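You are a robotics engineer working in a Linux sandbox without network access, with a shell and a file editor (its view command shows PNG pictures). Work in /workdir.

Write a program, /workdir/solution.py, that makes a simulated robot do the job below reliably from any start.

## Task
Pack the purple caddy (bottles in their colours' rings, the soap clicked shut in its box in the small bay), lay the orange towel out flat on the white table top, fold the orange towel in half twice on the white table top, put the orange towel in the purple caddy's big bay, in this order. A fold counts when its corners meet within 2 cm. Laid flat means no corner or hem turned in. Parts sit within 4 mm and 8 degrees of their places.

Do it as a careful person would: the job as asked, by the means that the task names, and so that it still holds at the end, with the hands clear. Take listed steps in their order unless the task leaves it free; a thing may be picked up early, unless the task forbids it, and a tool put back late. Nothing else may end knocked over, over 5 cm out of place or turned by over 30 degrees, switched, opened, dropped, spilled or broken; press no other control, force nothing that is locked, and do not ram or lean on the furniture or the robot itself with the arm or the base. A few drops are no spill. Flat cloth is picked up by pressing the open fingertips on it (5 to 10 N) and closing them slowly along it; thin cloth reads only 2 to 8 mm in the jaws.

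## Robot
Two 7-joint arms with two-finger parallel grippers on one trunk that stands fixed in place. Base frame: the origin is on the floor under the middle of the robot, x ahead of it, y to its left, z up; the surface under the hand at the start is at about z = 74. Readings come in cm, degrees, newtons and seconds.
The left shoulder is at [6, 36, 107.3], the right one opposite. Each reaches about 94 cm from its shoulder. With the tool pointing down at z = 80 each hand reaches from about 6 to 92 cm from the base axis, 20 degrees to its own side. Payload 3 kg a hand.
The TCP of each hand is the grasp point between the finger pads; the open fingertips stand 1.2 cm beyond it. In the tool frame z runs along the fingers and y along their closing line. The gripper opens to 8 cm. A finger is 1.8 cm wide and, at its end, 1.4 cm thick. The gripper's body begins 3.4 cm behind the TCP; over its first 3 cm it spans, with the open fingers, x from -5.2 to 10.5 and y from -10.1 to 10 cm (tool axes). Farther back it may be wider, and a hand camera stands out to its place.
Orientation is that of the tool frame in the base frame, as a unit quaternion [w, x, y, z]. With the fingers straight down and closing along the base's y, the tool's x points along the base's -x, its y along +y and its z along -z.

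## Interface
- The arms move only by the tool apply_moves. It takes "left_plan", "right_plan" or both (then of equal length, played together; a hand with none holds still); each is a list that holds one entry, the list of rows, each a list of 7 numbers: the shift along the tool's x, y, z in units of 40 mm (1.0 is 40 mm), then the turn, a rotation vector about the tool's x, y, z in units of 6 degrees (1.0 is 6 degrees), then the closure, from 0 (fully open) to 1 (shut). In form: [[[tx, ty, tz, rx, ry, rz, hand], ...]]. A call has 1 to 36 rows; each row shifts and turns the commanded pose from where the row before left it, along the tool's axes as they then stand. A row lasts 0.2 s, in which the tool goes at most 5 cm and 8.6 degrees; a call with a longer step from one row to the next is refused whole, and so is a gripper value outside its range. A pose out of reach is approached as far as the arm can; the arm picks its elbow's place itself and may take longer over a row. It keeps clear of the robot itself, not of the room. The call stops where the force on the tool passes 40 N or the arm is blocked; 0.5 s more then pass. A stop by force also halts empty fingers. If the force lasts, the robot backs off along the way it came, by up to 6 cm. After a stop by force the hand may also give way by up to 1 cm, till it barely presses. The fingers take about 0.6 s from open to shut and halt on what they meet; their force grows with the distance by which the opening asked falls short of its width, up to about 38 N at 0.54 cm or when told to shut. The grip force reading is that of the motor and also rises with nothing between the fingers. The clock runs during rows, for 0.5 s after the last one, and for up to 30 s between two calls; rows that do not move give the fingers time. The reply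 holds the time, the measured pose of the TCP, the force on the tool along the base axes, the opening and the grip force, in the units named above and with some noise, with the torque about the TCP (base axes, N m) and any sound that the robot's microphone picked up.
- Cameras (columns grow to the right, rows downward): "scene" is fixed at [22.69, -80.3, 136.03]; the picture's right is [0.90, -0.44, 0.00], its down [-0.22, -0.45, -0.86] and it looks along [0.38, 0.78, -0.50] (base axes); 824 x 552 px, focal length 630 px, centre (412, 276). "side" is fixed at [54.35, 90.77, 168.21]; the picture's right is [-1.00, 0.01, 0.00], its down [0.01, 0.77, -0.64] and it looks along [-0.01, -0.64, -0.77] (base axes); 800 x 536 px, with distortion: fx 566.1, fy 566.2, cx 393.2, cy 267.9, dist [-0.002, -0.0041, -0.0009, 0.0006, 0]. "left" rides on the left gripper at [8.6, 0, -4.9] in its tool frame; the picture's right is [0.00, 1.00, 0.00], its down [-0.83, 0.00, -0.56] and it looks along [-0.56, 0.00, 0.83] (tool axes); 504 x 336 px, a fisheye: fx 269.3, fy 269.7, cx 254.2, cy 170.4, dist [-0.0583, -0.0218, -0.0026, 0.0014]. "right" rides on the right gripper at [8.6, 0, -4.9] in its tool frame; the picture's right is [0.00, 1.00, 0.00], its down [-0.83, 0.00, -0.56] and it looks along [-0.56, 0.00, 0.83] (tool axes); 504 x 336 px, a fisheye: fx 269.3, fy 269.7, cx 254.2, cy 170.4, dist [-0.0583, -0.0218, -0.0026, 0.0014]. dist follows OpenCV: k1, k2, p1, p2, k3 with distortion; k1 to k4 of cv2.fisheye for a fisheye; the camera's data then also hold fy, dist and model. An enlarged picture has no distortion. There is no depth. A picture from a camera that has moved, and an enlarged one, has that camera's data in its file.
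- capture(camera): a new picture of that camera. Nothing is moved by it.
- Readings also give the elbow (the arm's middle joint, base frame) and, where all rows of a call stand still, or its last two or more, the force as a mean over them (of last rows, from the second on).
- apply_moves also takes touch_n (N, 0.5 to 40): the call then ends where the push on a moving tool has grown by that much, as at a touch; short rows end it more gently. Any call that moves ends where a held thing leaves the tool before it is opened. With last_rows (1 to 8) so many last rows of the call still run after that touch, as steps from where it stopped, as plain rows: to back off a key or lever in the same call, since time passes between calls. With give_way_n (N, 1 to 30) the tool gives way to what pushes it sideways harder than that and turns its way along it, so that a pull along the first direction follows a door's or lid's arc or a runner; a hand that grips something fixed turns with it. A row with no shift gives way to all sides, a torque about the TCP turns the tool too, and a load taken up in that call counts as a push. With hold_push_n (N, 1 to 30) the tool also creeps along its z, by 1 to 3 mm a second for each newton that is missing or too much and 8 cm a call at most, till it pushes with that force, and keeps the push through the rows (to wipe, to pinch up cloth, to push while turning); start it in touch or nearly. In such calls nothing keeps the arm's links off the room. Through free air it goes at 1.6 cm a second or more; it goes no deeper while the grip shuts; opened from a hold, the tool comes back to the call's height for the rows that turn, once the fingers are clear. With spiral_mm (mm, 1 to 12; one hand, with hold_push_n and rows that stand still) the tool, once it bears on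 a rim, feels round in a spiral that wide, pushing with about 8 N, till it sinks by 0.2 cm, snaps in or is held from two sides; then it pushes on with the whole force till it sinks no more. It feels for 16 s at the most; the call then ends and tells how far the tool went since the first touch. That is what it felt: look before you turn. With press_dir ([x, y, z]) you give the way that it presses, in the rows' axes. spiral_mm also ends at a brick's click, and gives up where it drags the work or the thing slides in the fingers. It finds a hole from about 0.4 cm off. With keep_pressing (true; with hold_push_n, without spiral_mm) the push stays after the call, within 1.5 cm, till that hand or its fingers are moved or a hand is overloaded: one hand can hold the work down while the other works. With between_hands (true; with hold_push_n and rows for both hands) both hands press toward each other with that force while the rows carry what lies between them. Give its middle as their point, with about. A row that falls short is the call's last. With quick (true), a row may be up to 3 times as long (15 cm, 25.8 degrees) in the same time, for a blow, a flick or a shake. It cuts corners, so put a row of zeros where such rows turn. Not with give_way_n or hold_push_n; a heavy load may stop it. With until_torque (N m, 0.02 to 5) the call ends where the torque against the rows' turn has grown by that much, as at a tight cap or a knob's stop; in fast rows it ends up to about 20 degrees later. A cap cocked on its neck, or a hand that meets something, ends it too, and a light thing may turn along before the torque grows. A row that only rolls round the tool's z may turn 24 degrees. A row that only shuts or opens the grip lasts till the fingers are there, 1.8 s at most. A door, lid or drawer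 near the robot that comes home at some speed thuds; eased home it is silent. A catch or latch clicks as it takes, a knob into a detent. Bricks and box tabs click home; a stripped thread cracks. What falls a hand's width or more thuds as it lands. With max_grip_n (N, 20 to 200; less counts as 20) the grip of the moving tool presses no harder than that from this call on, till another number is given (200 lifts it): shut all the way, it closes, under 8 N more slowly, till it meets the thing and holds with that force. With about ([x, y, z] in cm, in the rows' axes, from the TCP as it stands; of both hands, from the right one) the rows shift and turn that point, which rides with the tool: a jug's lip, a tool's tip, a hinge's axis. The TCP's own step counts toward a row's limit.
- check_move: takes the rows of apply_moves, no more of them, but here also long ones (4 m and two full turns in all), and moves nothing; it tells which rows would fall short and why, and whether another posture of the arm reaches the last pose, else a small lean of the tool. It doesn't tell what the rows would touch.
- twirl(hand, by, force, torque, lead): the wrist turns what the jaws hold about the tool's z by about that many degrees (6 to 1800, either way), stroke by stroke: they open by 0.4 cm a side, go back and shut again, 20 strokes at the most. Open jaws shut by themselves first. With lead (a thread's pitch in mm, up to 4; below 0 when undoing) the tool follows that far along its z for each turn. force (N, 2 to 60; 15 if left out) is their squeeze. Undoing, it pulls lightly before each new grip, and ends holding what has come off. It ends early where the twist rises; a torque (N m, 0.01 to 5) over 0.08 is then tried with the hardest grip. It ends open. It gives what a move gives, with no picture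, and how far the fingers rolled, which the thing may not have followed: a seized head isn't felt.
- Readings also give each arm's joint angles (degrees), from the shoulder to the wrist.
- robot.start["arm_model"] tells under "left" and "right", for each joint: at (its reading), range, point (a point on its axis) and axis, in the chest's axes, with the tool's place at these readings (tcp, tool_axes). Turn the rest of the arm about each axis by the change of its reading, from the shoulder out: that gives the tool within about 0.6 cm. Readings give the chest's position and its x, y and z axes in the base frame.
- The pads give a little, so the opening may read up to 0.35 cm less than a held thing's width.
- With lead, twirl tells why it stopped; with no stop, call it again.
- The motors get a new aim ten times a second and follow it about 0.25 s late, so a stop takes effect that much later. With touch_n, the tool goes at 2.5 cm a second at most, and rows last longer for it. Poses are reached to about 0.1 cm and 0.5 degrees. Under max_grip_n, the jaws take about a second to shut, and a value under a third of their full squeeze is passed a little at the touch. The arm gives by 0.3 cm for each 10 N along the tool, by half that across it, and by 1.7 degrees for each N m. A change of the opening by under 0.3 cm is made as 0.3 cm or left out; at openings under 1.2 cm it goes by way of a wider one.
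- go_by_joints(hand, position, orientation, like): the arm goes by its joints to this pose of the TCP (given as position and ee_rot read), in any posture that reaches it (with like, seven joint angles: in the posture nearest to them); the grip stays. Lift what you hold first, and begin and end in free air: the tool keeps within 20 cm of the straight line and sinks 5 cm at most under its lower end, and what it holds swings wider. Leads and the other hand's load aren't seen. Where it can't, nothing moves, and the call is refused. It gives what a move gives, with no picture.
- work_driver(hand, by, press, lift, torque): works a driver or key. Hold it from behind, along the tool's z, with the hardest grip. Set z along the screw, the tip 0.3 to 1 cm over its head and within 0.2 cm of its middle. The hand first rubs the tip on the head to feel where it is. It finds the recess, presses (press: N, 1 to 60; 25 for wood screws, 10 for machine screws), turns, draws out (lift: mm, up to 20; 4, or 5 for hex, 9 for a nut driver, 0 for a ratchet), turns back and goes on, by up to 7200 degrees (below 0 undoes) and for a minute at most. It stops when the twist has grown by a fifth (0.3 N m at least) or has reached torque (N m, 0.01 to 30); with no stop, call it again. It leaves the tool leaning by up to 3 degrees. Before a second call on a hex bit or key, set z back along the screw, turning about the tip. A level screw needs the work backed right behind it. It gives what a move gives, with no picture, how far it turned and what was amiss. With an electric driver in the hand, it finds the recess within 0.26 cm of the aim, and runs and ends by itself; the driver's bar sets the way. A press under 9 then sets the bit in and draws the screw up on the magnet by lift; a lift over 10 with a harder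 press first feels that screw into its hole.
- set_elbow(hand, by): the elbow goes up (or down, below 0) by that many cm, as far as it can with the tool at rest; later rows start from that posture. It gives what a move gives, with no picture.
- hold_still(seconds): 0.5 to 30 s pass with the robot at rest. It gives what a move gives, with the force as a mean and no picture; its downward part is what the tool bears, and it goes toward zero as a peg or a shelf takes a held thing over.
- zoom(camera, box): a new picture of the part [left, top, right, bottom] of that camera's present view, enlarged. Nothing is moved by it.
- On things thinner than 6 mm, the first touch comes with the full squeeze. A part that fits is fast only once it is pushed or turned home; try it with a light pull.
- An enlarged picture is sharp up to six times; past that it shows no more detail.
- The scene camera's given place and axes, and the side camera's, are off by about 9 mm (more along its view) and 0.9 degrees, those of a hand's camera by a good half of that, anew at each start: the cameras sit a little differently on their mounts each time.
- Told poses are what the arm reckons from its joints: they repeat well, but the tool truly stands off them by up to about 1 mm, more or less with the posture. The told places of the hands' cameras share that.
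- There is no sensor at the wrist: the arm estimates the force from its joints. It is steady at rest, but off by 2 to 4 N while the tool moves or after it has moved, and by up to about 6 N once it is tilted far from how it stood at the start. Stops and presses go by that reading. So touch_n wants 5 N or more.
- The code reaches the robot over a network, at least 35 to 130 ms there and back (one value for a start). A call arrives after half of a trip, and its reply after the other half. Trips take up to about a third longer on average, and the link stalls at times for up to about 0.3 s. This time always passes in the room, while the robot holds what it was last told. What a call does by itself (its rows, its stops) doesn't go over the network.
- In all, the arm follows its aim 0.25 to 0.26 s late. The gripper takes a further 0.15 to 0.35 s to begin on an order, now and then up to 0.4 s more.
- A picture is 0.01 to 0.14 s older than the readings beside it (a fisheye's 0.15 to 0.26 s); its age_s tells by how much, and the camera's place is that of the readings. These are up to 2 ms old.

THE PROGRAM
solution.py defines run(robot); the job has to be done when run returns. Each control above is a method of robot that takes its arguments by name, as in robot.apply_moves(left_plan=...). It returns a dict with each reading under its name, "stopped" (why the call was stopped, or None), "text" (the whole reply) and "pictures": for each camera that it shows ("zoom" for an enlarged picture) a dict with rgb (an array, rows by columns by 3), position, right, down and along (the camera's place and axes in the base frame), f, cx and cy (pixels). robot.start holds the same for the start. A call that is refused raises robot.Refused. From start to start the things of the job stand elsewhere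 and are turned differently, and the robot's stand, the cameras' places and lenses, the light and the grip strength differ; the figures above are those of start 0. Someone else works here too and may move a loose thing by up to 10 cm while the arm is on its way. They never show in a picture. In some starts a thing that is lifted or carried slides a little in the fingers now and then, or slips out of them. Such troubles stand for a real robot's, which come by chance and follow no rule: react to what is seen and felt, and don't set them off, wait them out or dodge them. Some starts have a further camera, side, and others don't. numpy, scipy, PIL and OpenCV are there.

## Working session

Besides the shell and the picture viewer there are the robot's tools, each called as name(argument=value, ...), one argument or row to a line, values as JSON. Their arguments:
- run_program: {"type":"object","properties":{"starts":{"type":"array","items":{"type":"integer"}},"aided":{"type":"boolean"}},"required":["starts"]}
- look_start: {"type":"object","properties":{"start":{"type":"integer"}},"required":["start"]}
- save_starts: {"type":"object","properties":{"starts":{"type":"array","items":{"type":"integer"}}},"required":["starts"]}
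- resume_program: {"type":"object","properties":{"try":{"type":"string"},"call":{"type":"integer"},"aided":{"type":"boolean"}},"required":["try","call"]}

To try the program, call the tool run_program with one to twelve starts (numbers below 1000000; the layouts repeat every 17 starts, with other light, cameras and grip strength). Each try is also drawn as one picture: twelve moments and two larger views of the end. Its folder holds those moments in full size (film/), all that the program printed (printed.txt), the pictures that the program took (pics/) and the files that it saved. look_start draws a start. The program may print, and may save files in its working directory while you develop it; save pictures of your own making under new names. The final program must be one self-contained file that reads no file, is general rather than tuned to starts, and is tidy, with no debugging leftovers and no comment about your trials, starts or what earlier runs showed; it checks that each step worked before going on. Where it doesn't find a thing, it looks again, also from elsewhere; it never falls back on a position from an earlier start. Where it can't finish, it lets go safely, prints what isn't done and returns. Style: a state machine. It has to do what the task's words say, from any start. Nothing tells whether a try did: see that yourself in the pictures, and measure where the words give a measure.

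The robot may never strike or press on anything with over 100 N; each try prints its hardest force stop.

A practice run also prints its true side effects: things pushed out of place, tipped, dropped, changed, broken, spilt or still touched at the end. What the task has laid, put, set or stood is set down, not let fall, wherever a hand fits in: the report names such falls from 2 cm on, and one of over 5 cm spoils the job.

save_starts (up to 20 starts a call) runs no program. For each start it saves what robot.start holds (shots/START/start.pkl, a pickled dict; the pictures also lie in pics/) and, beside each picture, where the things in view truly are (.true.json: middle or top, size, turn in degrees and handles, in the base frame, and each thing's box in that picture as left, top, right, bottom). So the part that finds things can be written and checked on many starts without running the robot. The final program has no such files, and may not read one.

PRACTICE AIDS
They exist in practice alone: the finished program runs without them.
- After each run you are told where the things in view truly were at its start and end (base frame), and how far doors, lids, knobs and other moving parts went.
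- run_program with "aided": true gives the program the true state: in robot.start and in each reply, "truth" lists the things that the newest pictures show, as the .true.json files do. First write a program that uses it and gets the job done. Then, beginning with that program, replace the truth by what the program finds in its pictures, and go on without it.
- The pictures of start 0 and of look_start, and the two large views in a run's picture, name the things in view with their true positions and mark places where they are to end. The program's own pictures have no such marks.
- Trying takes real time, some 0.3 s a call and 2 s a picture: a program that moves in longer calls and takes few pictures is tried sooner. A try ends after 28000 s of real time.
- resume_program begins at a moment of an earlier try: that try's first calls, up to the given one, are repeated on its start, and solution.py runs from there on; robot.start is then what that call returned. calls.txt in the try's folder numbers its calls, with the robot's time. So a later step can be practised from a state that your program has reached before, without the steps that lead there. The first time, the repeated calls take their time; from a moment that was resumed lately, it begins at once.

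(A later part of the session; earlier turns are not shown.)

```bash
cd /workdir; cat dev/packing.py dev/hands.py
```

```text
# ------------------------------------------------------------------ packing

# The lid fits too closely to be set straight down. It goes on corner first and draws the box into line as it levels.
# Each stage: where that corner is, along, across and above its seat, and how much higher the next corners are.
LID_CORNER = np.array([4.1, 2.5, 0.0])
LID_STAGES = ((0.3, 0.3, 1.3, 1.0), (0.3, 0.3, 0.0, 1.0), (0.3, 0.3, 0.0, 1.0), (0.05, 0.05, 0.0, 0.95), (0.0, 0.0, 0.05, 0.6),
              (-0.4, 0.0, 0.05, 0.55), (-0.4, -0.4, 0.05, 0.55), (-0.6, -0.4, 0.05, 0.45), (-0.6, -0.7, 0.05, 0.4),
              (-0.8, -0.7, 0.05, 0.3), (-0.8, -0.95, 0.05, 0.2), (-0.9, -1.05, 0.1, 0.0))


class Packing:
    """The steps that fill the caddy."""

    def __init__(self, rig, world, hands):
        self.rig, self.world, self.hands = rig, world, hands
        self.lid_turn = 0.0           # which corner of the lid goes first

    def plan_for(self, thing):
        world = self.world
        plan = world.transfer(thing, world.goal(thing))
        if plan is None:
            box_blocked = thing.name in (SOAP.name, LID.name) and world.can_take(thing)
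            self.hands.drag(world.loose[BOX.name] if box_blocked else thing)
            raise Setback(f"there was no room to move the {thing.name}")
        return plan

    def fetch(self, name):
        """Gets a loose thing into a hand that can put it in its place, by way of stops on the table where needed.
        Returns that hand and its pose at the place."""
        world, hands = self.world, self.hands
        for _ in range(5):
            plan = hands.take(name, self.plan_for)
            if norm(plan.goal.p - world.goal(plan.goal).p) < 0.1:
                return plan.hand, plan.put
            hands.lower(plan.hand, plan.put, 6.0)
            world.loose[name] = hands.release(plan.hand)
        raise Setback(f"the {name} does not get nearer to its place")

    def lookouts(self, hand, pose, lead):
        """Poses beside this one from which the load's place shows; first those within reach, over the table and over low ground."""
        world, load = self.world, self.hands.loads[hand]
        ahead, aside = (at(unit(pose.R[:2, k]), 0.0) for k in (0, 1))
        shifts = [-lead * ahead] + [side * (load.thing.size[1] + 2.0) * aside - 0.5 * lead * ahead for side in (-1, 1)]
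        obstacles = world.obstacles()

        def drawbacks(hover):
            inside = min((hover.p[:2] - world.low).min(), (world.high - hover.p[:2]).min())
            return (reach_margin(hand, hover.raised(5.0)) < 0.5, inside < 4.5,
                    max(obstacles.ground(load.at(hover).hull, 1.5).max(), TABLE_Z + 5.0))
        return sorted((pose.moved(shift) for shift in shifts), key=drawbacks)

    def sight_place(self, hand, pose, lead, find):
        """Hovers beside the load's place and has `find` note where that is now; returns the pose there."""
        hands, load = self.hands, self.hands.loads[hand]
        for choice, margin in ((0, 1.8), (1, 1.8), (0, 6.0)):
            hands.carry(hand, self.lookouts(hand, pose, lead)[choice], margin)
            before = self.world.goal(load.thing)
            if find(self.rig.look(hand), load.at(self.rig.pose(hand))):
                goal = self.world.goal(load.thing)
                pose = load.pose_for(goal, pose)
                if norm(goal.p - before.p) < 1.0:
                    return pose
        raise Setback(f"the place for the {load.thing.name} is not where it was")

    def find_ring(self, view, bottle):
        world = self.world
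        top = world.goal(bottle).p + UP * RING_HEIGHT
        found, shown = ring_at(view, bottle.colour, top, 1.0)
        log('   ring', found - top, shown)  # DBG
        if shown > 0.4:
            world.caddy = world.caddy.nudged(np.r_[found - top, np.zeros(3)])
            report(self.rig, world.caddy, 'by ring')  # DBG
        return shown > 0.4

    def find_box(self, view, load=None):
        found = self.world.follow(view, BOX.name, 12.0, load)
        report(self.rig, found, 'as target')  # DBG
        return found is not None

    def insert(self, hand, pose, lift=0.0):
        """Lowers the load into its place and lets go of it there."""
        name = self.hands.loads[hand].thing.name
        high = self.hands.lower(hand, pose)
        log('   stays high by', high)  # DBG
        if high > 1.4:
            raise Setback(f"the {name} does not go into its place")
        self.rig.go({hand: self.rig.aim[hand].raised(lift)})
        self.world.loose[name] = self.hands.release(hand)

    def confirm(self, thing, view, tolerance):
        if self.world.off_place(thing, [view]) > tolerance:
            raise Setback(f"the {thing.name} is not in its place")

    def arrived(self, name):
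        thing = self.world.loose[name]
        return thing.R[2, 2] > 0.99 and norm(thing.p - self.world.goal(thing).p) < 0.7

    def bottle(self, bottle):
        world = self.world
        if not self.arrived(bottle.name):
            hand, pose = self.fetch(bottle.name)
            self.insert(hand, self.sight_place(hand, pose, 4.8, self.find_ring))
            self.confirm(bottle, self.rig.look(hand), 1.3)
        del world.loose[bottle.name]
        world.packed[bottle.name] = bottle

    def soap(self):
        world = self.world
        if not self.arrived(SOAP.name):
            hand, pose = self.fetch(SOAP.name)
            self.insert(hand, self.sight_place(hand, pose, 3.0, self.find_box), 0.15)
            view = self.rig.look(hand)
            self.find_box(view)
            self.confirm(SOAP, view, 0.8)
        del world.loose[SOAP.name]
        world.loose[BOX.name] = replace(world.loose[BOX.name], cap=FILLED_BOX.cap)

    def lid(self):
        rig, world, hands = self.rig, self.world, self.hands
        hand, pose = self.fetch(LID.name)
        pose = self.sight_place(hand, pose, 3.0, self.find_box)
        hands.carry(hand, pose)
        self.lid_turn += 180.0
        seat, load = world.goal(LID).nudged(np.r_[np.zeros(5), self.lid_turn]), hands.loads[hand]
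        path = []
        for *shift, rise in LID_STAGES:
            R = seat.R @ turn(np.degrees([-rise / 2 / LID_CORNER[1], rise / 2 / LID_CORNER[0], 0.0]))
            path.append(load.pose_for(replace(seat, p=seat.place(LID_CORNER + shift) - R @ LID_CORNER, R=R), pose))
        rig.go({hand: path[0]})
        rig.settle(hand, path[0])
        rig.sounds = ""
        stopped = rig.move({hand: path[1:]}, 0.17, touch_n=16.0) or not rig.move({hand: rig.aim[hand].raised(-0.9)}, 0.2, touch_n=6.0)
        high = rig.pose(hand).p[2] - pose.p[2]
        st(rig, f'hooked, high {high:.2f}', [hand])  # DBG
        hands.check_grip(hand, LID.size[1], LID.name)
        seated = not stopped and abs(high) < 0.22
        if not seated and not rig.heard_click():
            raise Setback("the lid does not go down on the box")
        del world.loose[BOX.name]
        hands.loads[hand] = Load.of(SHUT_BOX.standing(at(seat.p, TABLE_Z), seat.yaw), pose)
        if not seated:                # it has snapped on at a slant, and the box hangs on it
            hands.lower(hand, pose)
        world.loose[BOX.name] = hands.release(hand).on_table()

    def click(self):
        """Presses on the lid till it is heard to snap."""
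        rig, world, hands = self.rig, self.world, self.hands
        for force in (26.0, 35.0):
            box = world.loose[BOX.name]
            hand, top = hands.poke(box)
            if world.follow(rig.look(hand), BOX.name, 12.0) is None or norm(world.loose[BOX.name].p - box.p) > 1.0:
                raise Setback("the soap box is not where it was")
            rig.opening[hand] = 1.0
            rig.go({hand: [top.raised(4.0), top.raised(1.2)]}, 2.0)
            rig.move({hand: top.raised(-1.9)}, 0.2, touch_n=force)
            st(rig, 'pressed', [hand])  # DBG
            rig.go({hand: top.raised(6.0)})
            rig.opening[hand] = FULL_OPENING
            if rig.heard_click():
                return
        raise Setback("the lid was not heard to click")

    def box(self):
        self.insert(*self.fetch(BOX.name))
        box = self.world.loose[BOX.name]
        self.world.loose[BOX.name] = replace(BOX_IN_BAY, p=box.p, R=box.R)

    def check(self, views, tolerance):
        """Notes which things sit in their places in the caddy, and the others as loose."""
        world = self.world
        offs = {bottle: world.off_place(bottle, views, 2) for bottle in BOTTLES}
        offs[BOX_IN_BAY] = world.off_place(BOX_IN_BAY, views)
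        log('   true box', true_of(self.rig, BOX.name) and true_of(self.rig, BOX.name)['centre'], 'goal', world.goal(BOX).p)  # DBG
        for thing, off in offs.items():
            if off < tolerance:
                world.loose.pop(thing.name, None)
                world.packed[thing.name] = thing
            elif world.packed.pop(thing.name, None) is not None:
                world.loose[thing.name] = world.goal(thing)
        strays = [thing.name for thing, off in offs.items() if off > 1.5]
        if strays:
            raise Setback("not in its place in the caddy: " + ", ".join(strays))


# --------------------------------------------------------------- the hands

GATE = {h: Pose(np.array([30.0, 48.0 * SIDE[h], 110.0]), 10.0 * SIDE[h]) for h in HANDS}
PARK = {h: Pose(np.array([18.0, 70.0 * SIDE[h], 110.0]), 30.0 * SIDE[h]) for h in HANDS}
FREE_Z = 93.0                 # an empty hand passes over everything at this height


class Hands:
    """Moves over the table, and taking and setting down rigid things."""

    def __init__(self, rig, world):
        self.rig, self.world = rig, world
        self.loads = {}               # hand: the thing that it holds

    def over_table(self, pose):
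        """The nearest pose in which the hand can turn without passing the table's left edge."""
        return replace(pose, p=np.minimum(pose.p, [np.inf, self.world.high[1] - 9.0, np.inf]))

    def route(self, hand, goal):
        """Up, round and down to the goal."""
        start = self.rig.aim[hand]
        across = arc(hand, self.over_table(start), self.over_table(goal), 8)
        return [pose.at_height(max(pose.p[2], FREE_Z)) for pose in [start] + across + [goal]] + [goal]

    def travel(self, hand, goal):
        rig = self.rig
        if self.parked(hand):
            rig.go({hand: GATE[hand]})
        if abs(rig.arms[hand].posture(rig.aim[hand]) - rig.joints(hand)).max() > 60.0:
            rig.go({hand: self.route(hand, self.home(hand))})
            rig.untwist(hand)
        rig.go({hand: self.route(hand, goal)})

    def home(self, hand):
        """A pose high over the table's near side in which the arm is at ease."""
        y = np.clip(self.rig.aim[hand].p[1], *sorted((SIDE[hand] * 5.0, SIDE[hand] * 45.0)))
        return Pose(np.array([45.0, min(y, self.world.high[1] - 18.0), 106.0]))

    def parked(self, hand):
        return norm(self.rig.aim[hand].p - PARK[hand].p) < 10.0

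    def park(self, hand):
        if not self.parked(hand):
            self.travel(hand, GATE[hand])
            self.rig.go({hand: PARK[hand]})

    def take_turn(self, hand):
        self.park(OTHER[hand])

    def take(self, name, plan_for):
        """Grips the thing, following it if it has been moved; returns the transfer that it was taken for."""
        rig, world = self.rig, self.world
        for _ in range(5):
            thing = world.loose[name]
            plan = plan_for(thing)
            hand, load = plan.hand, Load.of(thing, plan.take)
            log('take', name, hand, 'score', plan.score, plan.take.p, plan.take.yaw, plan.take.lean, '->', plan.put.p, plan.put.yaw, plan.put.lean)  # DBG
            self.take_turn(hand)
            rig.opening[hand] = FULL_OPENING
            self.travel(hand, plan.take.at_height(max(thing.hull[:, 2].max() + 6.5, 86.0)))
            found = world.follow(rig.look(hand), name, 12.0)
            report(rig, found, 'before the grip')  # DBG
            if found is None:
                raise Setback(f"the {name} is not where it was")
            in_place = norm(found.centre - thing.centre) < 1.0 and (thing.round or abs(wrap(found.yaw - thing.yaw, 180.0)) < 10.0)
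            if in_place and self.grasp(hand, found, load.pose_for(found, plan.take)):
                self.loads[hand] = load
                del world.loose[name]
                return plan
            self.let_go(hand)
        raise Setback(f"the {name} does not let itself be taken")

    def grasp(self, hand, thing, pose):
        """Feels the open fingers down round the thing and shuts them; tells whether they hold it."""
        rig, width = self.rig, grip_width(thing, pose)
        rig.opening[hand] = width + PLAY_TO_TAKE
        rig.go({hand: pose.at_height(thing.hull[:, 2].max() + TIP + 1.0)})
        if rig.move({hand: pose}, 0.5, touch_n=8.0):
            st(rig, 'MISS met something', [hand])  # DBG
            return False
        rig.settle(hand, pose)
        rig.grip({hand: 0.0})
        st(rig, 'gripped' if abs(rig.width(hand) - width) < 0.4 else 'MISS', [hand])  # DBG
        return abs(rig.width(hand) - width) < 0.4

    def check_grip(self, hand, width, name):
        if abs(self.rig.width(hand) - width) > 0.4:
            raise Setback(f"the jaws read {self.rig.width(hand):.1f} cm, not {width:.1f}, round the {name}")

    def carry(self, hand, goal, margin=1.8):
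        """Lifts the load clear of all that is on its way and brings it to hover over the goal."""
        rig, load, width = self.rig, self.loads[hand], self.rig.width(hand)
        start, goal = rig.aim[hand], unwound(hand, goal)
        spin = goal.yaw - start.yaw
        ends = [self.over_table(pose) if abs(spin) > 15.0 else pose for pose in (start, goal)]
        way = self.world.low_way(hand, load.thing, ends[0].p[:2], ends[1].p[:2])
        shares = np.linspace(0.0, 1.0, max(len(way), 2 + int(abs(spin) / 7.0)))
        way = np.array([np.interp(shares, np.linspace(0.0, 1.0, len(way)), column) for column in way.T]).T
        poses = [start] + [replace(start.spun(s * spin), p=at(xy, start.p[2])) for s, xy in zip(shares, way)] + [goal]
        poses = [start] + [a.toward(b, s) for a, b in zip(poses, poses[1:])
                           for s in np.linspace(0.0, 1.0, 2 + int(norm(b.p[:2] - a.p[:2]) / 3.0 + norm(b.lean - a.lean) / 8.0))[1:]]
        obstacles = self.world.obstacles()
        clouds = [np.vstack([hand_points(pose, width), load.at(pose).hull]) for pose in poses]
        height = margin + max(pose.p[2] + (obstacles.ground(cloud, 1.5) - cloud[:, 2]).max() for pose, cloud in zip(poses, clouds))
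        log('   carry', len(poses), 'height', height - start.p[2])  # DBG
        rig.go({hand: [pose.at_height(height) for pose in poses]}, 2.5)
        self.check_grip(hand, width, load.thing.name)

    def lower(self, hand, pose, force=8.0, margin=1.8):
        """Carries the load over its place and feels it down; returns by how much it stayed too high."""
        rig, width = self.rig, self.rig.width(hand)
        self.carry(hand, pose, margin)
        rig.settle(hand, pose.at_height(rig.aim[hand].p[2]))
        for _ in range(3):
            rig.move({hand: rig.aim[hand].at_height(pose.p[2] - 0.4)}, 0.3, touch_n=force)
            st(rig, 'lowered', [hand])  # DBG
            if rig.pose(hand).p[2] - pose.p[2] < 0.9:
                break
        self.check_grip(hand, width, self.loads[hand].thing.name)
        return rig.pose(hand).p[2] - pose.p[2]

    def release(self, hand):
        """Opens the fingers and draws them up; returns the thing where it was left."""
        rig = self.rig
        thing = self.loads.pop(hand).at(rig.pose(hand))
        rig.grip({hand: max(grip_width(thing, rig.pose(hand)), rig.width(hand)) + PLAY_TO_LEAVE})
        rig.go({hand: rig.aim[hand].at_height(max(thing.hull[:, 2].max() + 6.5, 86.0))}, 3.0)
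        rig.opening[hand] = FULL_OPENING
        return thing

    def let_go(self, hand):
        """Sets down what the hand may still hold, on a free spot, and leaves the hand open and clear."""
        rig, world = self.rig, self.world
        if hand in self.loads:
            load = self.loads[hand]
            thing = load.at(rig.aim[hand])
            if rig.width(hand) > 1.5:
                spot = world.free_spots(thing, thing.centre)[0]
                pose = load.pose_for(thing.on_table(), rig.aim[hand]) if thing.R[2, 2] > 0.8 else rig.aim[hand]
                pose = pose.moved(at(spot - thing.centre, TABLE_Z - load.at(pose).hull[:, 2].min()))
                self.lower(hand, pose, 6.0, 3.0)
            world.loose[thing.name] = self.release(hand)
        elif rig.aim[hand].p[2] < FREE_Z:
            rig.grip({hand: rig.width(hand) + 1.0})
            rig.go({hand: rig.aim[hand].at_height(FREE_Z)}, 3.0)
        rig.opening[hand] = FULL_OPENING

    def poke(self, thing):
        """Brings a hand over the thing; returns it and its pose with the fingertips on the thing's top."""
        obstacles, top = self.world.obstacles(thing.name), at(thing.centre, thing.hull[:, 2].max() + TIP)

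        def ease(option):
            hand, pose = option
            room = min(reach_margin(hand, pose.raised(6.0)), obstacles.clearance(hand_points(pose, 1.0)), 1.5)
            return room - 0.5 * self.parked(hand) - 0.001 * abs(wrap(pose.yaw - self.rig.aim[hand].yaw))
        hand, pose = max(((hand, leaned_out(hand, top, thing.yaw + spin)) for hand in HANDS
                          for spin in np.arange(0.0, 360.0, 45.0)), key=lambda option: ease(option) - 0.1 * norm(option[1].lean))
        self.take_turn(hand)
        if norm(self.rig.aim[hand].p - pose.p) > 8.0 or abs(wrap(pose.yaw - self.rig.aim[hand].yaw)) > 10.0:
            self.travel(hand, pose.raised(6.0))
        return hand, pose

    def drag(self, thing):
        """Draws a thing that is hemmed in toward free room, with the fingertips pressed on its top."""
        rig = self.rig
        pull = 5.0 * unit(at(self.world.free_spots(thing, (thing.centre + HANDY) / 2)[0] - thing.centre, 0.0))
        hand, pose = self.poke(thing)
        rig.opening[hand] = 1.0
        rig.go({hand: [pose.raised(5.0), pose.raised(2.0)]}, 1.0)
        if rig.move({hand: pose.raised(-2.0)}, 0.3, touch_n=6.0):
            rig.move({hand: [rig.aim[hand].raised(-0.1), rig.aim[hand].moved(pull - 0.1 * UP)]}, 0.4, touch_n=15.0)
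```

```bash
cd /workdir; cat dev/survey.py dev/plan.py
```

```text
# ------------------------------------------------------------- looking round

class Survey:
    """Finds the table and what is on it with the cameras on the hands."""

    def __init__(self, rig, world, hands):
        self.rig, self.world, self.hands = rig, world, hands

    def overview(self, hand, x, y):
        self.hands.travel(hand, Pose(np.array([x, y, 112.0]), 0.0, np.array([-12.0, 0.0])))
        return self.rig.look(hand)

    def sweep(self, hand, y):
        return [self.overview(hand, x, y) for x in (43.0, 63.0)]

    def find_caddy(self, views):
        """Notes the caddy, the way round that it stands and which ring is where."""
        world, best = self.world, 0.3
        for caddy, _ in candidates(views, [CADDY], world.low, world.high)[:2]:
            for flip in (0.0, 180.0):
                caddy = caddy.nudged(np.r_[np.zeros(5), flip])
                for places in (RING_PLACES, RING_PLACES[::-1]):
                    rings = {bottle.colour: place for bottle, place in zip(BOTTLES, places)}
                    shown = np.mean([max(ring_at(view, colour, caddy.place(place + UP * RING_HEIGHT), 2.0)[1]
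                                         for view in views) for colour, place in rings.items()])
                    log('  caddy', caddy.p, caddy.yaw, 'rings', shown)  # DBG
                    if shown > best:
                        best, world.caddy, world.rings = shown, caddy, rings
        return world.caddy is not None

    def find_loose(self, views, makes):
        """Notes where these things stand; returns those that the views do not show."""
        world = self.world
        for make in makes:
            world.loose.pop(make.name, None)
        for colour in {make.colour for make in makes}:
            wanted = [make for make in makes if make.colour == colour]
            found = candidates(views, wanted, world.low, world.high, world.lookalikes(wanted[0]))[:len(wanted)]
            if len(found) == len(wanted):
                found.sort(key=lambda entry: -unevenness(entry[1], entry[0]))
                log('  found', colour, [(thing.p, thing.yaw, unevenness(view, thing)) for thing, view in found])  # DBG
                for make, (thing, _) in zip(wanted, found):
                    world.loose[make.name] = make.standing(thing.p, thing.yaw)
        return [make for make in makes if make.name not in world.loose]

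    def find_towel(self, views):
        """Notes the room that the towel takes up."""
        charts = [Chart(view, self.world.low, self.world.high, 0.4, UP * (TABLE_Z + 1.5)) for view in views]
        patches = [(chart, part) for chart in charts for part in chart.parts(chart.mask("orange"), 5.0, 60.0)[:1]]
        whole = [(chart, part) for chart, part in patches if not (chart.grown(part, 1.0) & ~chart.seen).any()]
        if patches:
            border = np.vstack([chart.border(part) for chart, part in (whole[:1] or patches)])
            core = (border + border.mean(axis=0)) / 2
            self.world.towel = [np.array([at(xy, TABLE_Z + z) for xy in ring]) for ring, z in ((border, 4.5), (core, 9.5))]

    def circle(self, hand, middle):
        """Views of a place from three sides."""
        self.hands.take_turn(hand)
        spoke, views = middle[:2] - SHOULDER[hand][:2], []
        middle = SHOULDER[hand][:2] + unit(spoke) * np.clip(norm(spoke), 42.0, 66.0)
        for yaw, shift, z in ((75.0, -7.0, 96.0), (-85.0, 2.0, 102.0), (-170.0, -3.0, 95.0)):
            xy = np.minimum(middle + [0.0, shift], [np.inf, self.world.high[1] - 12.0])
            self.hands.travel(hand, Pose(at(xy, z), heading(spoke) + SIDE[hand] * yaw))
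            views.append(self.rig.look(hand))
        return views

    def calibrate(self, hand, views, middle):
        """Views the place from several sides to learn how the camera sits on the hand; returns the things refitted."""
        world = self.world
        views += self.circle(hand, middle)
        things = [world.caddy] + list(world.loose.values())
        sightings = {thing: [outline for view in views for outline in outlines(view, thing, 3.0, world.lookalikes(thing))[:1]]
                     for thing in things}
        self.rig.mounts[hand], things, misfit = calibrated({thing: seen for thing, seen in sightings.items() if seen})
        for view in views:
            view.remount(self.rig.mounts[hand])
        log('mount', hand, self.rig.mounts[hand], 'misfit', misfit, [len(s) for s in sightings.values()])  # DBG
        if misfit > 0.08:
            raise Setback(f"the views of the {hand} camera do not agree")
        return {thing.name: thing for thing in things}

    def first_look(self):
        rig, world = self.rig, self.world
        views, lane = {"right": []}, np.clip(rig.aim["right"].p[1] - 15.0, -55.0, -10.0)
        for y in (lane, lane - 20.0, lane - 40.0):
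            views["right"] += self.sweep("right", max(y, -65.0))
            if self.find_caddy(views["right"]):
                break
        else:
            raise Setback("the caddy is not to be seen")
        world.high[1] = max(table_round([rig.look("left")] + views["right"], world.caddy)[1][1], world.caddy.p[1] + 56.0)
        views["left"] = self.sweep("left", min(rig.aim["left"].p[1] - 8.0, world.high[1] - 16.0))
        world.low, world.high = table_round(views["left"] + views["right"], world.caddy)
        makes = BOTTLES + [SOAP, BOX, LID]
        if self.find_loose(views["left"] + views["right"], makes):
            self.search(makes)
        self.find_towel(views["right"] + views["left"])
        world.caddy = self.calibrate("right", views["right"], world.caddy.place([-10.0, 0.0, 0.0]))[CADDY.name]
        middle = np.mean([thing.p for thing in world.loose.values()], axis=0)
        found = self.calibrate("left", views["left"], middle)
        world.loose.update({name: thing for name, thing in found.items() if name in world.loose})
        world.low, world.high = table_round(views["left"] + views["right"], world.caddy)
        log('table', world.low - world.caddy.p[:2], world.high - world.caddy.p[:2], world.rings)  # DBG

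    def search(self, makes):
        """Looks over the table, lane by lane, till all these things are found."""
        world, views = self.world, []
        for hand, y in (("left", world.high[1] - 20.0), ("right", world.caddy.p[1] + 22.0),
                        ("left", world.high[1] - 32.0), ("right", world.caddy.p[1])):
            self.hands.take_turn(hand)
            views += self.sweep(hand, y)
            missing = self.find_loose(views, makes)
            if not missing:
                return
        raise Setback("not to be seen: " + ", ".join(make.name for make in missing))

    def both_lanes(self):
        """Views of the whole table."""
        views = []
        lanes = {"left": self.world.high[1] - 22.0, "right": self.world.caddy.p[1] + 14.0}
        for hand in sorted(HANDS, key=self.hands.parked):
            self.hands.take_turn(hand)
            views += self.sweep(hand, lanes[hand])
        return views

    def refit(self, thing, views, reach, hiders=()):
        """The thing where these views agree that it stands, within reach of its last place; None if they don't."""
        hiders = self.world.lookalikes(thing) + list(hiders)
        seen = [outline for view in views for outline in outlines(view, thing, reach, hiders)[:1]]
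        found, misfit = fitted(thing, seen) if len(seen) > 1 else (None, np.inf)
        log('   refit', thing.name, len(seen), misfit, found and found.p - thing.p)  # DBG
        return found if misfit < 0.1 + norm(thing.size) / 600.0 else None

    def stray(self, thing, views):
        """Looks for a thing that has left its place and may have fallen over."""
        world, patches = self.world, []
        hiders = world.lookalikes(thing) + [world.goal(other) for other in world.packed.values()]
        for view in views:
            chart = Chart(view, world.low, world.high, 0.3, UP * (TABLE_Z + 2.0))
            for other in hiders:
                chart.seen &= ~chart.inside(chart.cast(other.hull))
            patches += [(part.sum(), chart.xy[part].mean(axis=0)) for part in chart.parts(chart.mask(thing.colour), 3.0, 6.0)[:3]]
        tried = []
        for _, centre in sorted(patches, key=lambda patch: -patch[0]):
            if len(tried) < 3 and all(norm(centre - other) > 6.0 for other in tried):
                tried.append(centre)
                hand = min(HANDS, key=lambda h: abs(norm(centre - SHOULDER[h][:2]) - 45.0))
                found = fitted_however_it_lies(thing, centre, self.circle(hand, centre), hiders)
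                if found is not None:
                    return found
        raise Setback(f"the {thing.name} is not to be seen on the table")

    def inspect_caddy(self):
        """Views of the caddy's small bays."""
        return self.circle("right", self.world.caddy.place([-12.0, 0.0, 0.0]))

    def review(self):
        """Looks the table over again and notes where everything has come to lie."""
        world, views = self.world, self.both_lanes()
        caddy = self.refit(world.caddy, views, 12.0)
        if caddy is None and self.find_caddy(views):
            caddy = self.refit(world.caddy, views, 3.0)
        if caddy is not None and norm(caddy.p - world.caddy.p) + abs(wrap(caddy.yaw - world.caddy.yaw)) / 3.0 > 0.6:
            world.caddy = caddy
        self.find_towel(views)
        if LID.name in world.loose and SOAP.name not in world.loose:
            box = world.loose[BOX.name]
            shut = self.refit(SHUT_BOX.standing(box.p, box.yaw), views, 3.0)
            if shut is not None:
                world.loose[BOX.name] = shut
                del world.loose[LID.name]
        strays = []
        for name in sorted(world.loose, key=lambda name: name != BOX.name):
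            thing = world.loose[name]
            in_place = name != LID.name and world.off_place(thing, views) < 1.0
            found = world.goal(thing) if in_place else self.refit(thing.on_table(), views, 6.0)
            world.loose[name] = found or thing
            strays += [thing] * (found is None)
        for thing in strays:
            world.loose[thing.name] = self.stray(thing, views)


# ---------------------------------------------------------------- planning

def lattice(*axes):
    return np.stack(np.meshgrid(*axes, indexing="ij"), axis=-1).reshape(-1, len(axes))


HAND_BODY = np.vstack([lattice([-3.4, 0.0, 3.4], np.linspace(-10.3, 10.3, 13), [-3.4]),
                       lattice(np.linspace(-5.4, 10.7, 10), [-2.0, 0.0, 2.0], [-3.4]),
                       lattice([-5.5, 0.0, 5.5], [-5.5, 0.0, 5.5], [-9.0, -15.0, -21.0, -27.0])])


def hand_points(pose, opening):
    """Points over the hand and the wrist."""
    fingers = [lattice([-0.9, 0.9], [side * (opening / 2 + y) for side in (-1, 1) for y in (0.0, thick)], [z])
               for z, thick in ((TIP, FINGER), (-1.0, 2.0), (-3.0, 3.0))]
    return np.vstack([HAND_BODY] + fingers) @ pose.R.T + pose.p


class Obstacles:
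    """Upright prisms round the given clouds of points, the table under them and the room to its left."""

    def __init__(self, clouds, left_edge):
        self.extents = np.array([(cloud[:, :2] @ BEARINGS).max(axis=0) for cloud in clouds])
        self.tops = np.array([cloud[:, 2].max() for cloud in clouds])
        self.left_edge = left_edge

    def beside(self, points):
        """How far each point is from each prism, as seen from above."""
        return ((points[:, :2] @ BEARINGS)[:, None] - self.extents).max(axis=2)

    def ground(self, points, radius):
        """The greatest height of anything within that radius of each point."""
        return np.where(self.beside(points) < radius, self.tops, TABLE_Z).max(axis=1)

    def clearance(self, points):
        gap = np.maximum(self.beside(points), points[:, 2:] - self.tops).min()
        return min(gap, points[:, 2].min() - TABLE_Z + 0.6, self.left_edge + 3.5 - points[:, 1].max())


PITCHES = (0.0, -10.0, 10.0, -20.0, 20.0, -30.0, 30.0, -40.0)
RIGHTING_PITCHES = (0.0, -20.0, 20.0, -40.0, -70.0, -80.0)
PLAY_TO_TAKE, PLAY_TO_LEAVE = 1.7, 1.1       # how much wider than a thing the jaws are opened


def grip_width(thing, pose):
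    """How wide the thing is between the fingers of a hand in this pose."""
    part = thing.cap if (pose.p - thing.p) @ thing.R[:, 2] > thing.size[2] else thing.body
    return np.ptp(part[:, 1])


def holds(hand, thing, pitch):
    """The poses of the tool round the thing that have this pitch against its axis."""
    point = thing.place(UP * (thing.hold if abs(pitch) < 45.0 else 6.0))
    for spin in np.arange(0.0, 360.0, 15.0 if thing.round else 180.0):
        R = thing.R @ turn_z(spin) @ turn([0.0, -pitch, 0.0]) @ FINGERS_DOWN
        inward = unit(R[:2, 2]) @ unit((SHOULDER[hand] - point)[:2])
        if abs(R[2, 1]) < 0.55 and R[2, 2] < (-0.1 if inward > 0.6 else -0.7):
            yield unwound(hand, Pose.of(point, R))


def best_hold(hand, thing, pitch, play, obstacles):
    """The best pose of the hand round the thing with that pitch and its score, which is below zero if there is none."""
    best = (-1.0, None)
    for pose in holds(hand, thing, pitch):
        reach = min(reach_margin(hand, pose), reach_margin(hand, pose.at_height(92.0)), 4.0)
        if reach > 0.0:
            room = min(obstacles.clearance(hand_points(pose, grip_width(thing, pose) + play)) - 0.2, 1.5)
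            score = min(reach, 9.0 * room) + 0.1 * (reach + room)
            score = max(score - 0.002 * abs(wrist_roll(hand, pose)[0]) - 5.0 * abs(pose.R[2, 1]), 0.01)
            if room > 0.0 and score > best[0]:
                best = (score, pose)
    return best


@dataclass(frozen=True)
class Transfer:
    """How one hand takes a thing and sets it down as `goal`."""
    hand: str
    take: Pose
    put: Pose
    goal: Thing
    score: float


def best_transfer(thing, goal, round_thing, round_goal, pitches=PITCHES):
    """The best way for one hand to bring the thing to its goal, or None."""
    options = []
    for hand in HANDS:
        for pitch in pitches:
            takes, take = best_hold(hand, thing, pitch, PLAY_TO_TAKE, round_thing)
            puts, put = best_hold(hand, goal, pitch, PLAY_TO_LEAVE, round_goal) if takes > 0 else (-1.0, None)
            if puts > 0:
                score = min(takes, puts) + 0.1 * (takes + puts) - 0.06 * min(norm(take.lean), norm(put.lean))
                options.append(Transfer(hand, take, put, goal, score))
    return max(options, key=lambda option: option.score, default=None)


def arc(hand, start, end, count=6):
    """Poses from start to end that keep their distance from the shoulder."""
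    start, end = unwound(hand, start), unwound(hand, end)
    spokes = [(pose.p - SHOULDER[hand])[:2] for pose in (start, end)]
    poses = []
    for s in np.linspace(0.0, 1.0, count + 1):
        pose = start.toward(end, s)
        spoke = direction(np.interp(s, [0, 1], [heading(v) for v in spokes])) * np.interp(s, [0, 1], [norm(v) for v in spokes])
        poses.append(replace(pose, p=at(SHOULDER[hand][:2] + spoke, pose.p[2])))
    return poses


def cheapest_way(places, tolls, start, end):
    """The smoothed way over a grid of places from start to end on which length and tolls come to the least."""
    steps = np.hypot(*np.mgrid[-1:2, -1:2])
    first, last = (np.unravel_index(np.linalg.norm(places - xy, axis=2).argmin(), tolls.shape) for xy in (start, end))
    left = np.full(tolls.shape, 1e6)
    for _ in range(2 * sum(tolls.shape)):
        left[last] = 0.0
        left = np.minimum(left, ndimage.grey_erosion(left, structure=-steps, mode="nearest") + tolls)
    left, cells = np.pad(left, 1, constant_values=1e6), [first]
    while cells[-1] != last:
        i, j = cells[-1]
        ahead = np.where(steps > 0, left[i:i + 3, j:j + 3] + steps, np.inf)
        cells.append(tuple(np.add((i - 1, j - 1), np.unravel_index(ahead.argmin(), (3, 3)))))
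    way = np.array([start] + [places[cell] for cell in cells[1:-1]] + [end])
    way[1:-1] = ndimage.gaussian_filter1d(way, 1.0, axis=0, mode="nearest")[1:-1]
    return way


@dataclass(frozen=True)
class Load:
    """A thing in a hand, kept in the tool's frame."""
    thing: Thing

    @staticmethod
    def of(thing, pose):
        return Load(replace(thing, p=pose.R.T @ (thing.p - pose.p), R=pose.R.T @ thing.R))

    def at(self, pose):
        return replace(self.thing, p=pose.R @ self.thing.p + pose.p, R=pose.R @ self.thing.R)

    def pose_for(self, goal, near):
        """The tool pose close to `near` in which the thing lies as the goal does, or as its like."""
        spin = heading(goal.R.T @ self.at(near).R[:, 0])
        R = goal.R @ turn_z(spin if goal.round else 180.0 * round(spin / 180.0)) @ self.thing.R.T
        return Pose.of(goal.p - R @ self.thing.p, R)
```

```bash
cd /workdir; cat dev/things.py
```

```text
# ------------------------------------------------------------ rigid things

def solid(*slices):
    """Points round a body given as rounded rectangles: height, from x, to x, half width, corner radius."""
    arcs = direction(np.arange(7.5, 360.0, 15.0)).T
    return np.concatenate([np.column_stack([np.where(arcs[:, 0] > 0, x1 - r, x0 + r) + r * arcs[:, 0],
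                                            np.sign(arcs[:, 1]) * (half - r) + r * arcs[:, 1],
                                            np.full(len(arcs), z)]) for z, x0, x1, half, r in slices])


def even(*slices):
    """A solid whose slices lie evenly round its axis: height, half length, half width, corner radius."""
    return solid(*[(z, -length, length, width, r) for z, length, width, r in slices])


def turned(*slices):
    """A round solid: height, radius."""
    return even(*[(z, r, r, r) for z, r in slices])


@dataclass(frozen=True, eq=False)
class Thing:
    """A rigid thing and how it lies. Its origin is the middle of its foot, its x runs along it."""
    name: str
    colour: str
    body: np.ndarray                 # points round the part that has this colour
    hold: float = 0.0                # the TCP's height over the foot when it is gripped
    cap: np.ndarray = None           # points round a part of another colour
    gap: float = 0.7                 # how far apart the patches of its colour may lie
    p: np.ndarray = field(default_factory=lambda: UP * TABLE_Z)
    R: np.ndarray = field(default_factory=lambda: np.eye(3))

    def place(self, points):
        return np.asarray(points, float) @ self.R.T + self.p

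    @property
    def points(self):
        return self.place(self.body)

    @property
    def hull(self):
        return self.points if self.cap is None else self.place(np.vstack([self.body, self.cap]))

    @property
    def size(self):
        return np.append(np.ptp(self.body[:, :2], axis=0), self.body[:, 2].max())

    @property
    def centre(self):
        return self.place(UP * self.size[2] / 2)

    @property
    def yaw(self):
        return heading(self.R[:, 0])

    @property
    def round(self):
        return abs(self.size[0] - self.size[1]) < 0.1

    @property
    def upright(self):
        return self.R[2, 2] > 0.999

    def standing(self, p, yaw):
        return replace(self, p=np.array(p, float), R=turn_z(yaw))

    def on_table(self):
        return self.standing(at(self.centre, TABLE_Z), self.yaw)

    def lying(self, centre, yaw):
        """The thing on its side with its top toward that heading."""
        R = turn_z(yaw) @ turn([0.0, 90.0, 0.0])
        return replace(self, p=centre - R[:, 2] * self.size[2] / 2, R=R)

    def nudged(self, twist):
        """The thing shifted by twist[:3] and turned about its centre by twist[3:]."""
        spin, centre = turn(twist[3:]), self.centre
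        return replace(self, p=centre + twist[:3] + spin @ (self.p - centre), R=spin @ self.R)


BOTTLE_BODY = turned((0.0, 1.8), (0.3, 1.97), (7.75, 1.97), (8.6, 1.6))
BOTTLE_CAP = turned((8.6, 1.25), (11.0, 1.25))
BOTTLE_LABEL = 5.7           # a height at which the pale label covers the bottle
BOTTLES = [Thing(colour + " bottle", colour, BOTTLE_BODY, 10.45, BOTTLE_CAP, 4.5) for colour in ("red", "green")]
SOAP = Thing("soap", "yellow", even((0.0, 2.55, 1.5, 0.6), (0.66, 3.27, 1.78, 0.86),
                                    (2.87, 3.27, 1.78, 0.86), (3.4, 2.9, 1.2, 0.25)), 3.25)
BOX = Thing("soap box", "pink", even((0.0, 3.94, 2.32, 0.58), (3.6, 4.03, 2.46, 0.64)), 3.0)
LID = Thing("lid", "pink", even((0.0, 4.27, 2.79, 0.68), (2.31, 4.27, 2.79, 0.68), (2.6, 4.12, 2.5, 0.6)), 2.2)
SOAP_SEAT, LID_SEAT = 1.2, 3.2       # heights of the soap and of the shut lid over the box's foot
FILLED_BOX = replace(BOX, cap=SOAP.body + UP * SOAP_SEAT)
SHUT_BOX = replace(BOX, body=np.vstack([BOX.body, LID.body + UP * LID_SEAT]), hold=4.5)
BOX_IN_BAY = replace(SHUT_BOX, body=LID.body + UP * LID_SEAT, cap=BOX.body)       # only its lid shows whole
CADDY = Thing("caddy", "purple", solid((0.0, -19.6, 19.7, 11.14, 0.72), (3.04, -19.88, 19.99, 11.43, 1.2),
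                                       (5.8, -12.42, 18.26, 11.49, 0.05), (5.8, 19.4, 19.93, 10.44, 0.05)), gap=8.0)
CADDY_PARTS = [solid((3.14, -20.0, -12.75, 11.5, 1.0)), solid((0.5, -12.75, 20.0, 11.5, 1.0)),
               solid((5.8, 19.4, 19.8, 11.5, 0.05))] + [
    solid((5.8, -12.75, 19.8, 0.2, 0.05)) + [0.0, y, 0.0] for y in (-11.35, 11.35)]
RING_RADIUS, RING_HEIGHT = 2.3, 2.35
RING = turned((0.0, 2.48), (RING_HEIGHT, 2.48))
RING_PLACES = np.array([[-16.38, -1.87, 0.5], [-16.37, -8.02, 0.5]])
SMALL_BAY, BIG_BAY = np.array([-16.4, 6.25, 0.5]), np.array([3.4, 0.0, 0.5])
BIG_BAY_SIZE = np.array([32.4, 22.2])

ANY_WAY = np.diag([1.0, 1.0, 1.0, 10.0, 10.0, 10.0])
ON_TABLE = ANY_WAY[:, [0, 1, 5]]         # the ways that a standing thing moves


def outlines(view, thing, reach, hiders=()):
    """The outlines of the patches in the thing's colour within reach of where it should show, nearest first."""
    if not view.project(thing.points)[1].any():
        return []
    distance, radius = norm(view.p - thing.centre), norm(thing.size) / 2
    chart = Chart.facing(view, thing.centre, min(1.25 * radius + reach, 2.5 * distance))
    for other in hiders:
        if view.project(other.hull)[1].any():
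            chart.seen &= ~chart.grown(chart.inside(chart.cast(other.hull)), 0.3)
    expected = chart.inside(chart.cast(thing.points))
    chart.seen &= chart.grown(expected, reach)
    parts = chart.parts(chart.mask(thing.colour, 0.0), thing.gap, 0.08 * expected.sum() * chart.cell ** 2)
    parts.sort(key=lambda part: -(part & expected).sum())
    found = [Outline(chart, part, None if thing.cap is None else thing.place(thing.cap)) for part in parts]
    return [outline for outline in found if len(outline.normals) >= 8]


def shown_share(view, thing):
    """How much of the place where the thing's upper part should show has its colour."""
    upper = thing.points[thing.body[:, 2] > 0.8 * thing.size[2]]
    if not view.project(upper.mean(axis=0))[1]:
        return 0.0
    chart = Chart.facing(view, thing.centre, norm(thing.size))
    face = chart.inside(chart.cast(upper)) & chart.seen
    if thing.round:
        face &= ~chart.inside(chart.cast(thing.place(thing.cap)))
    return float(chart.mask(thing.colour, 0.0)[face].sum() / max(face.sum(), 1))


def robust_fit(misfit, start):
    rough = least_squares(misfit, start, loss="soft_l1", f_scale=0.15, max_nfev=15)
    return least_squares(misfit, rough.x, loss="cauchy", f_scale=0.1, max_nfev=10)


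def fitted(thing, seen, ways=ON_TABLE):
    """The thing moved in these ways to where it fits the outlines best, and the mean misfit that is left."""
    def misfit(amounts):
        points = thing.nudged(ways @ amounts).points
        return np.concatenate([outline.misfit(points) for outline in seen] + [0.02 * amounts])
    fit = robust_fit(misfit, np.zeros(ways.shape[1]))
    return thing.nudged(ways @ fit.x), float(np.minimum(abs(fit.fun[:-len(fit.x)]), 0.6).mean())


def fitted_any_way_round(thing, seen):
    turns = (0.0,) if thing.round else (0.0, 60.0, 120.0)
    return min((fitted(thing.nudged(np.r_[np.zeros(5), angle]), seen) for angle in turns), key=lambda fit: fit[1])


def fitted_however_it_lies(make, centre, views, hiders):
    """The thing near that point in any pose that these views agree on, or None."""
    guesses = [make.standing(at(centre, TABLE_Z), yaw) for yaw in (0.0, 60.0, 120.0)]
    if make.round:
        guesses = [make.lying(at(centre, TABLE_Z + 2.0), yaw) for yaw in (0.0, 60.0, 120.0)] + guesses[:1]

    def refitted(thing, reach):
        seen = [outline for view in views for outline in outlines(view, thing, reach, hiders)[:1]]
        return fitted(thing, seen, ANY_WAY) if len(seen) > 1 else (thing, np.inf)
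    thing, _ = min((refitted(guess, 7.0) for guess in guesses), key=lambda fit: fit[1])
    if make.round:
        axis = thing.R[:, 2]
        labelled, plain = (np.mean([saturation_at(view, thing, height) for view in views])
                           for height in (BOTTLE_LABEL, thing.size[2] - BOTTLE_LABEL))
        axis = axis * np.sign(axis[2] if abs(axis[2]) > 0.8 else plain - labelled)
        R = turn_z(heading(axis)) @ turn([0.0, np.degrees(np.arccos(axis[2].clip(-1.0, 1.0))), 0.0])
        thing = replace(thing, p=thing.centre - axis * thing.size[2] / 2, R=R)
    thing, misfit = refitted(thing, 2.0)
    log('   free fit', thing.name, thing.centre, thing.R[:, 2], misfit)  # DBG
    if thing.R[2, 2] > 0.98 and abs(thing.p[2] - TABLE_Z) < 0.4:
        thing = thing.on_table()
    return thing if misfit < 0.13 else None


def saturation_at(view, bottle, height):
    """How strong the colour is on the side of the bottle that faces the camera."""
    axis, point = bottle.R[:, 2], bottle.place(UP * height)
    facing = unit(np.cross(axis, np.cross(view.p - point, axis)))
    chart = Chart.facing(view, point + facing * bottle.size[0] / 2, 0.6)
    return float(np.median(chart.saturation))


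def calibrated(sightings):
    """The mount of one camera and the things' poses, fitted together to the outlines that it took of them."""
    things = list(sightings)
    views = {outline.view for seen in sightings.values() for outline in seen}

    def moved(values):
        return [thing.nudged(ON_TABLE @ amounts) for thing, amounts in zip(things, values[6:].reshape(-1, 3))]

    def misfit(values):
        for view in views:
            view.remount(values[:6])
        points = [thing.points for thing in moved(values)]
        return np.concatenate([outline.misfit(body) for thing, body in zip(things, points)
                               for outline in sightings[thing]] + [0.2 * values[:6], 0.02 * values[6:]])
    fit = robust_fit(misfit, np.zeros(6 + 3 * len(things)))
    left = misfit(fit.x)[:-len(fit.x)]
    return fit.x[:6], moved(fit.x), float(np.minimum(abs(left), 0.6).mean())


def unevenness(view, thing):
    """How much the brightness varies across the thing: a hollow shows more than a smooth top."""
    chart = Chart.facing(view, thing.centre, norm(thing.size))
    face = ~chart.grown(~chart.inside(chart.cast(thing.points)), 0.6) & chart.seen
    shade = np.log(cv2.GaussianBlur(chart.brightness, (0, 0), 0.15 / chart.cell) + 5.0)
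    return float(np.hypot(*np.gradient(shade, chart.cell))[face].mean()) if face.any() else 0.0


def table_edge(charts, axis, side, low, high):
    """Where the bright table top ends beyond the rectangle low..high, along one axis and to one side."""
    grid = np.moveaxis(charts[0].xy, axis, 0)[::side]
    places, beside = grid[2:-2, 0, axis], grid[0, :, 1 - axis]
    abreast = (beside > low[1 - axis]) & (beside < high[1 - axis])
    shades = [np.where(chart.seen & (chart.saturation < 0.45), np.log(chart.brightness + 5.0), np.nan)
              for chart in charts]
    shades = np.hstack([np.moveaxis(shade, axis, 0)[::side, abreast] for shade in shades])
    steps = shades[:-4] - shades[4:]
    start = high[axis] if side > 0 else low[axis]
    known = (np.isfinite(steps).sum(axis=1) * charts[0].cell > 15.0) & (side * places > side * start)
    if not known.any():
        return start
    places, drop = places[known], np.nanmedian(steps[known], axis=1)
    edges = np.flatnonzero((drop > 0.2) & (drop >= ndimage.maximum_filter1d(drop, 7)))
    return float(places[edges[0]] if len(edges) else places[-1])


def table_round(views, caddy):
    """The near right and the far left corner of the table top that the caddy stands on."""
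    low, high = caddy.points[:, :2].min(axis=0) - 2.0, caddy.points[:, :2].max(axis=0) + 2.0
    charts = [Chart(view, low - [20.0, 5.0], high + [35.0, 85.0], 0.3) for view in views]
    high[1] = table_edge(charts, 1, 1, low, high)
    return (np.array([table_edge(charts, 0, -1, low, high), low[1]]),
            np.array([table_edge(charts, 0, 1, low, high), high[1]]))


def candidates(views, makes, low, high, hiders=()):
    """Where things of one colour stand between two corners, best first, each with the view that shows it."""
    found, area = [], makes[0].size[0] * makes[0].size[1]
    for view in views:
        chart = Chart(view, low - 6.0, high + 6.0, 0.3, UP * (TABLE_Z + makes[0].size[2] / 2))
        for other in hiders:
            chart.seen &= ~chart.grown(chart.inside(chart.cast(other.hull)), 0.5)
        for part in chart.parts(chart.mask(makes[0].colour), min(makes[0].gap, 4.5), 0.3 * area)[:4]:
            for make in makes:
                guess = make.standing(at(chart.xy[part].mean(axis=0), TABLE_Z), 0.0)
                for outline in outlines(view, guess, 0.3 * norm(make.size) + 2.0, hiders)[:1]:
                    thing, misfit = fitted_any_way_round(guess, [outline])
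                    misfit /= outline.weight * (1.0 + norm(make.size) / 40.0)
                    if misfit < 0.2 and outline.whole > 0.3 and (thing.p[:2] > low).all() and (thing.p[:2] < high).all():
                        found.append((misfit + 0.3 * (1.0 - outline.whole), thing, view))
    best = []
    for _, thing, view in sorted(found, key=lambda entry: entry[0]):
        if all(norm(thing.p - other.p) > 4.5 for other, _ in best):
            best.append((thing, view))
    return best


def ring_at(view, colour, expected, reach):
    """The middle of the ring's top within reach of that point, and how much of the ring shows."""
    chart = Chart(view, expected[:2] - reach - 3.0, expected[:2] + reach + 3.0, 0.05, UP * expected[2])
    radius = np.hypot(*np.mgrid[-2.8:2.81:0.05, -2.8:2.81:0.05])
    circle = np.exp(-((radius - RING_RADIUS) / 0.15) ** 2)
    mask = chart.mask(colour, 0.05).astype(np.float32)
    share, strength = (cv2.filter2D(image, -1, circle / circle.sum(), borderType=cv2.BORDER_CONSTANT)
                       for image in (mask, mask * np.sqrt(chart.brightness)))
    peak = np.unravel_index(strength.argmax(), strength.shape)
    return at(chart.xy[peak], expected[2]), float(share[peak])
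```

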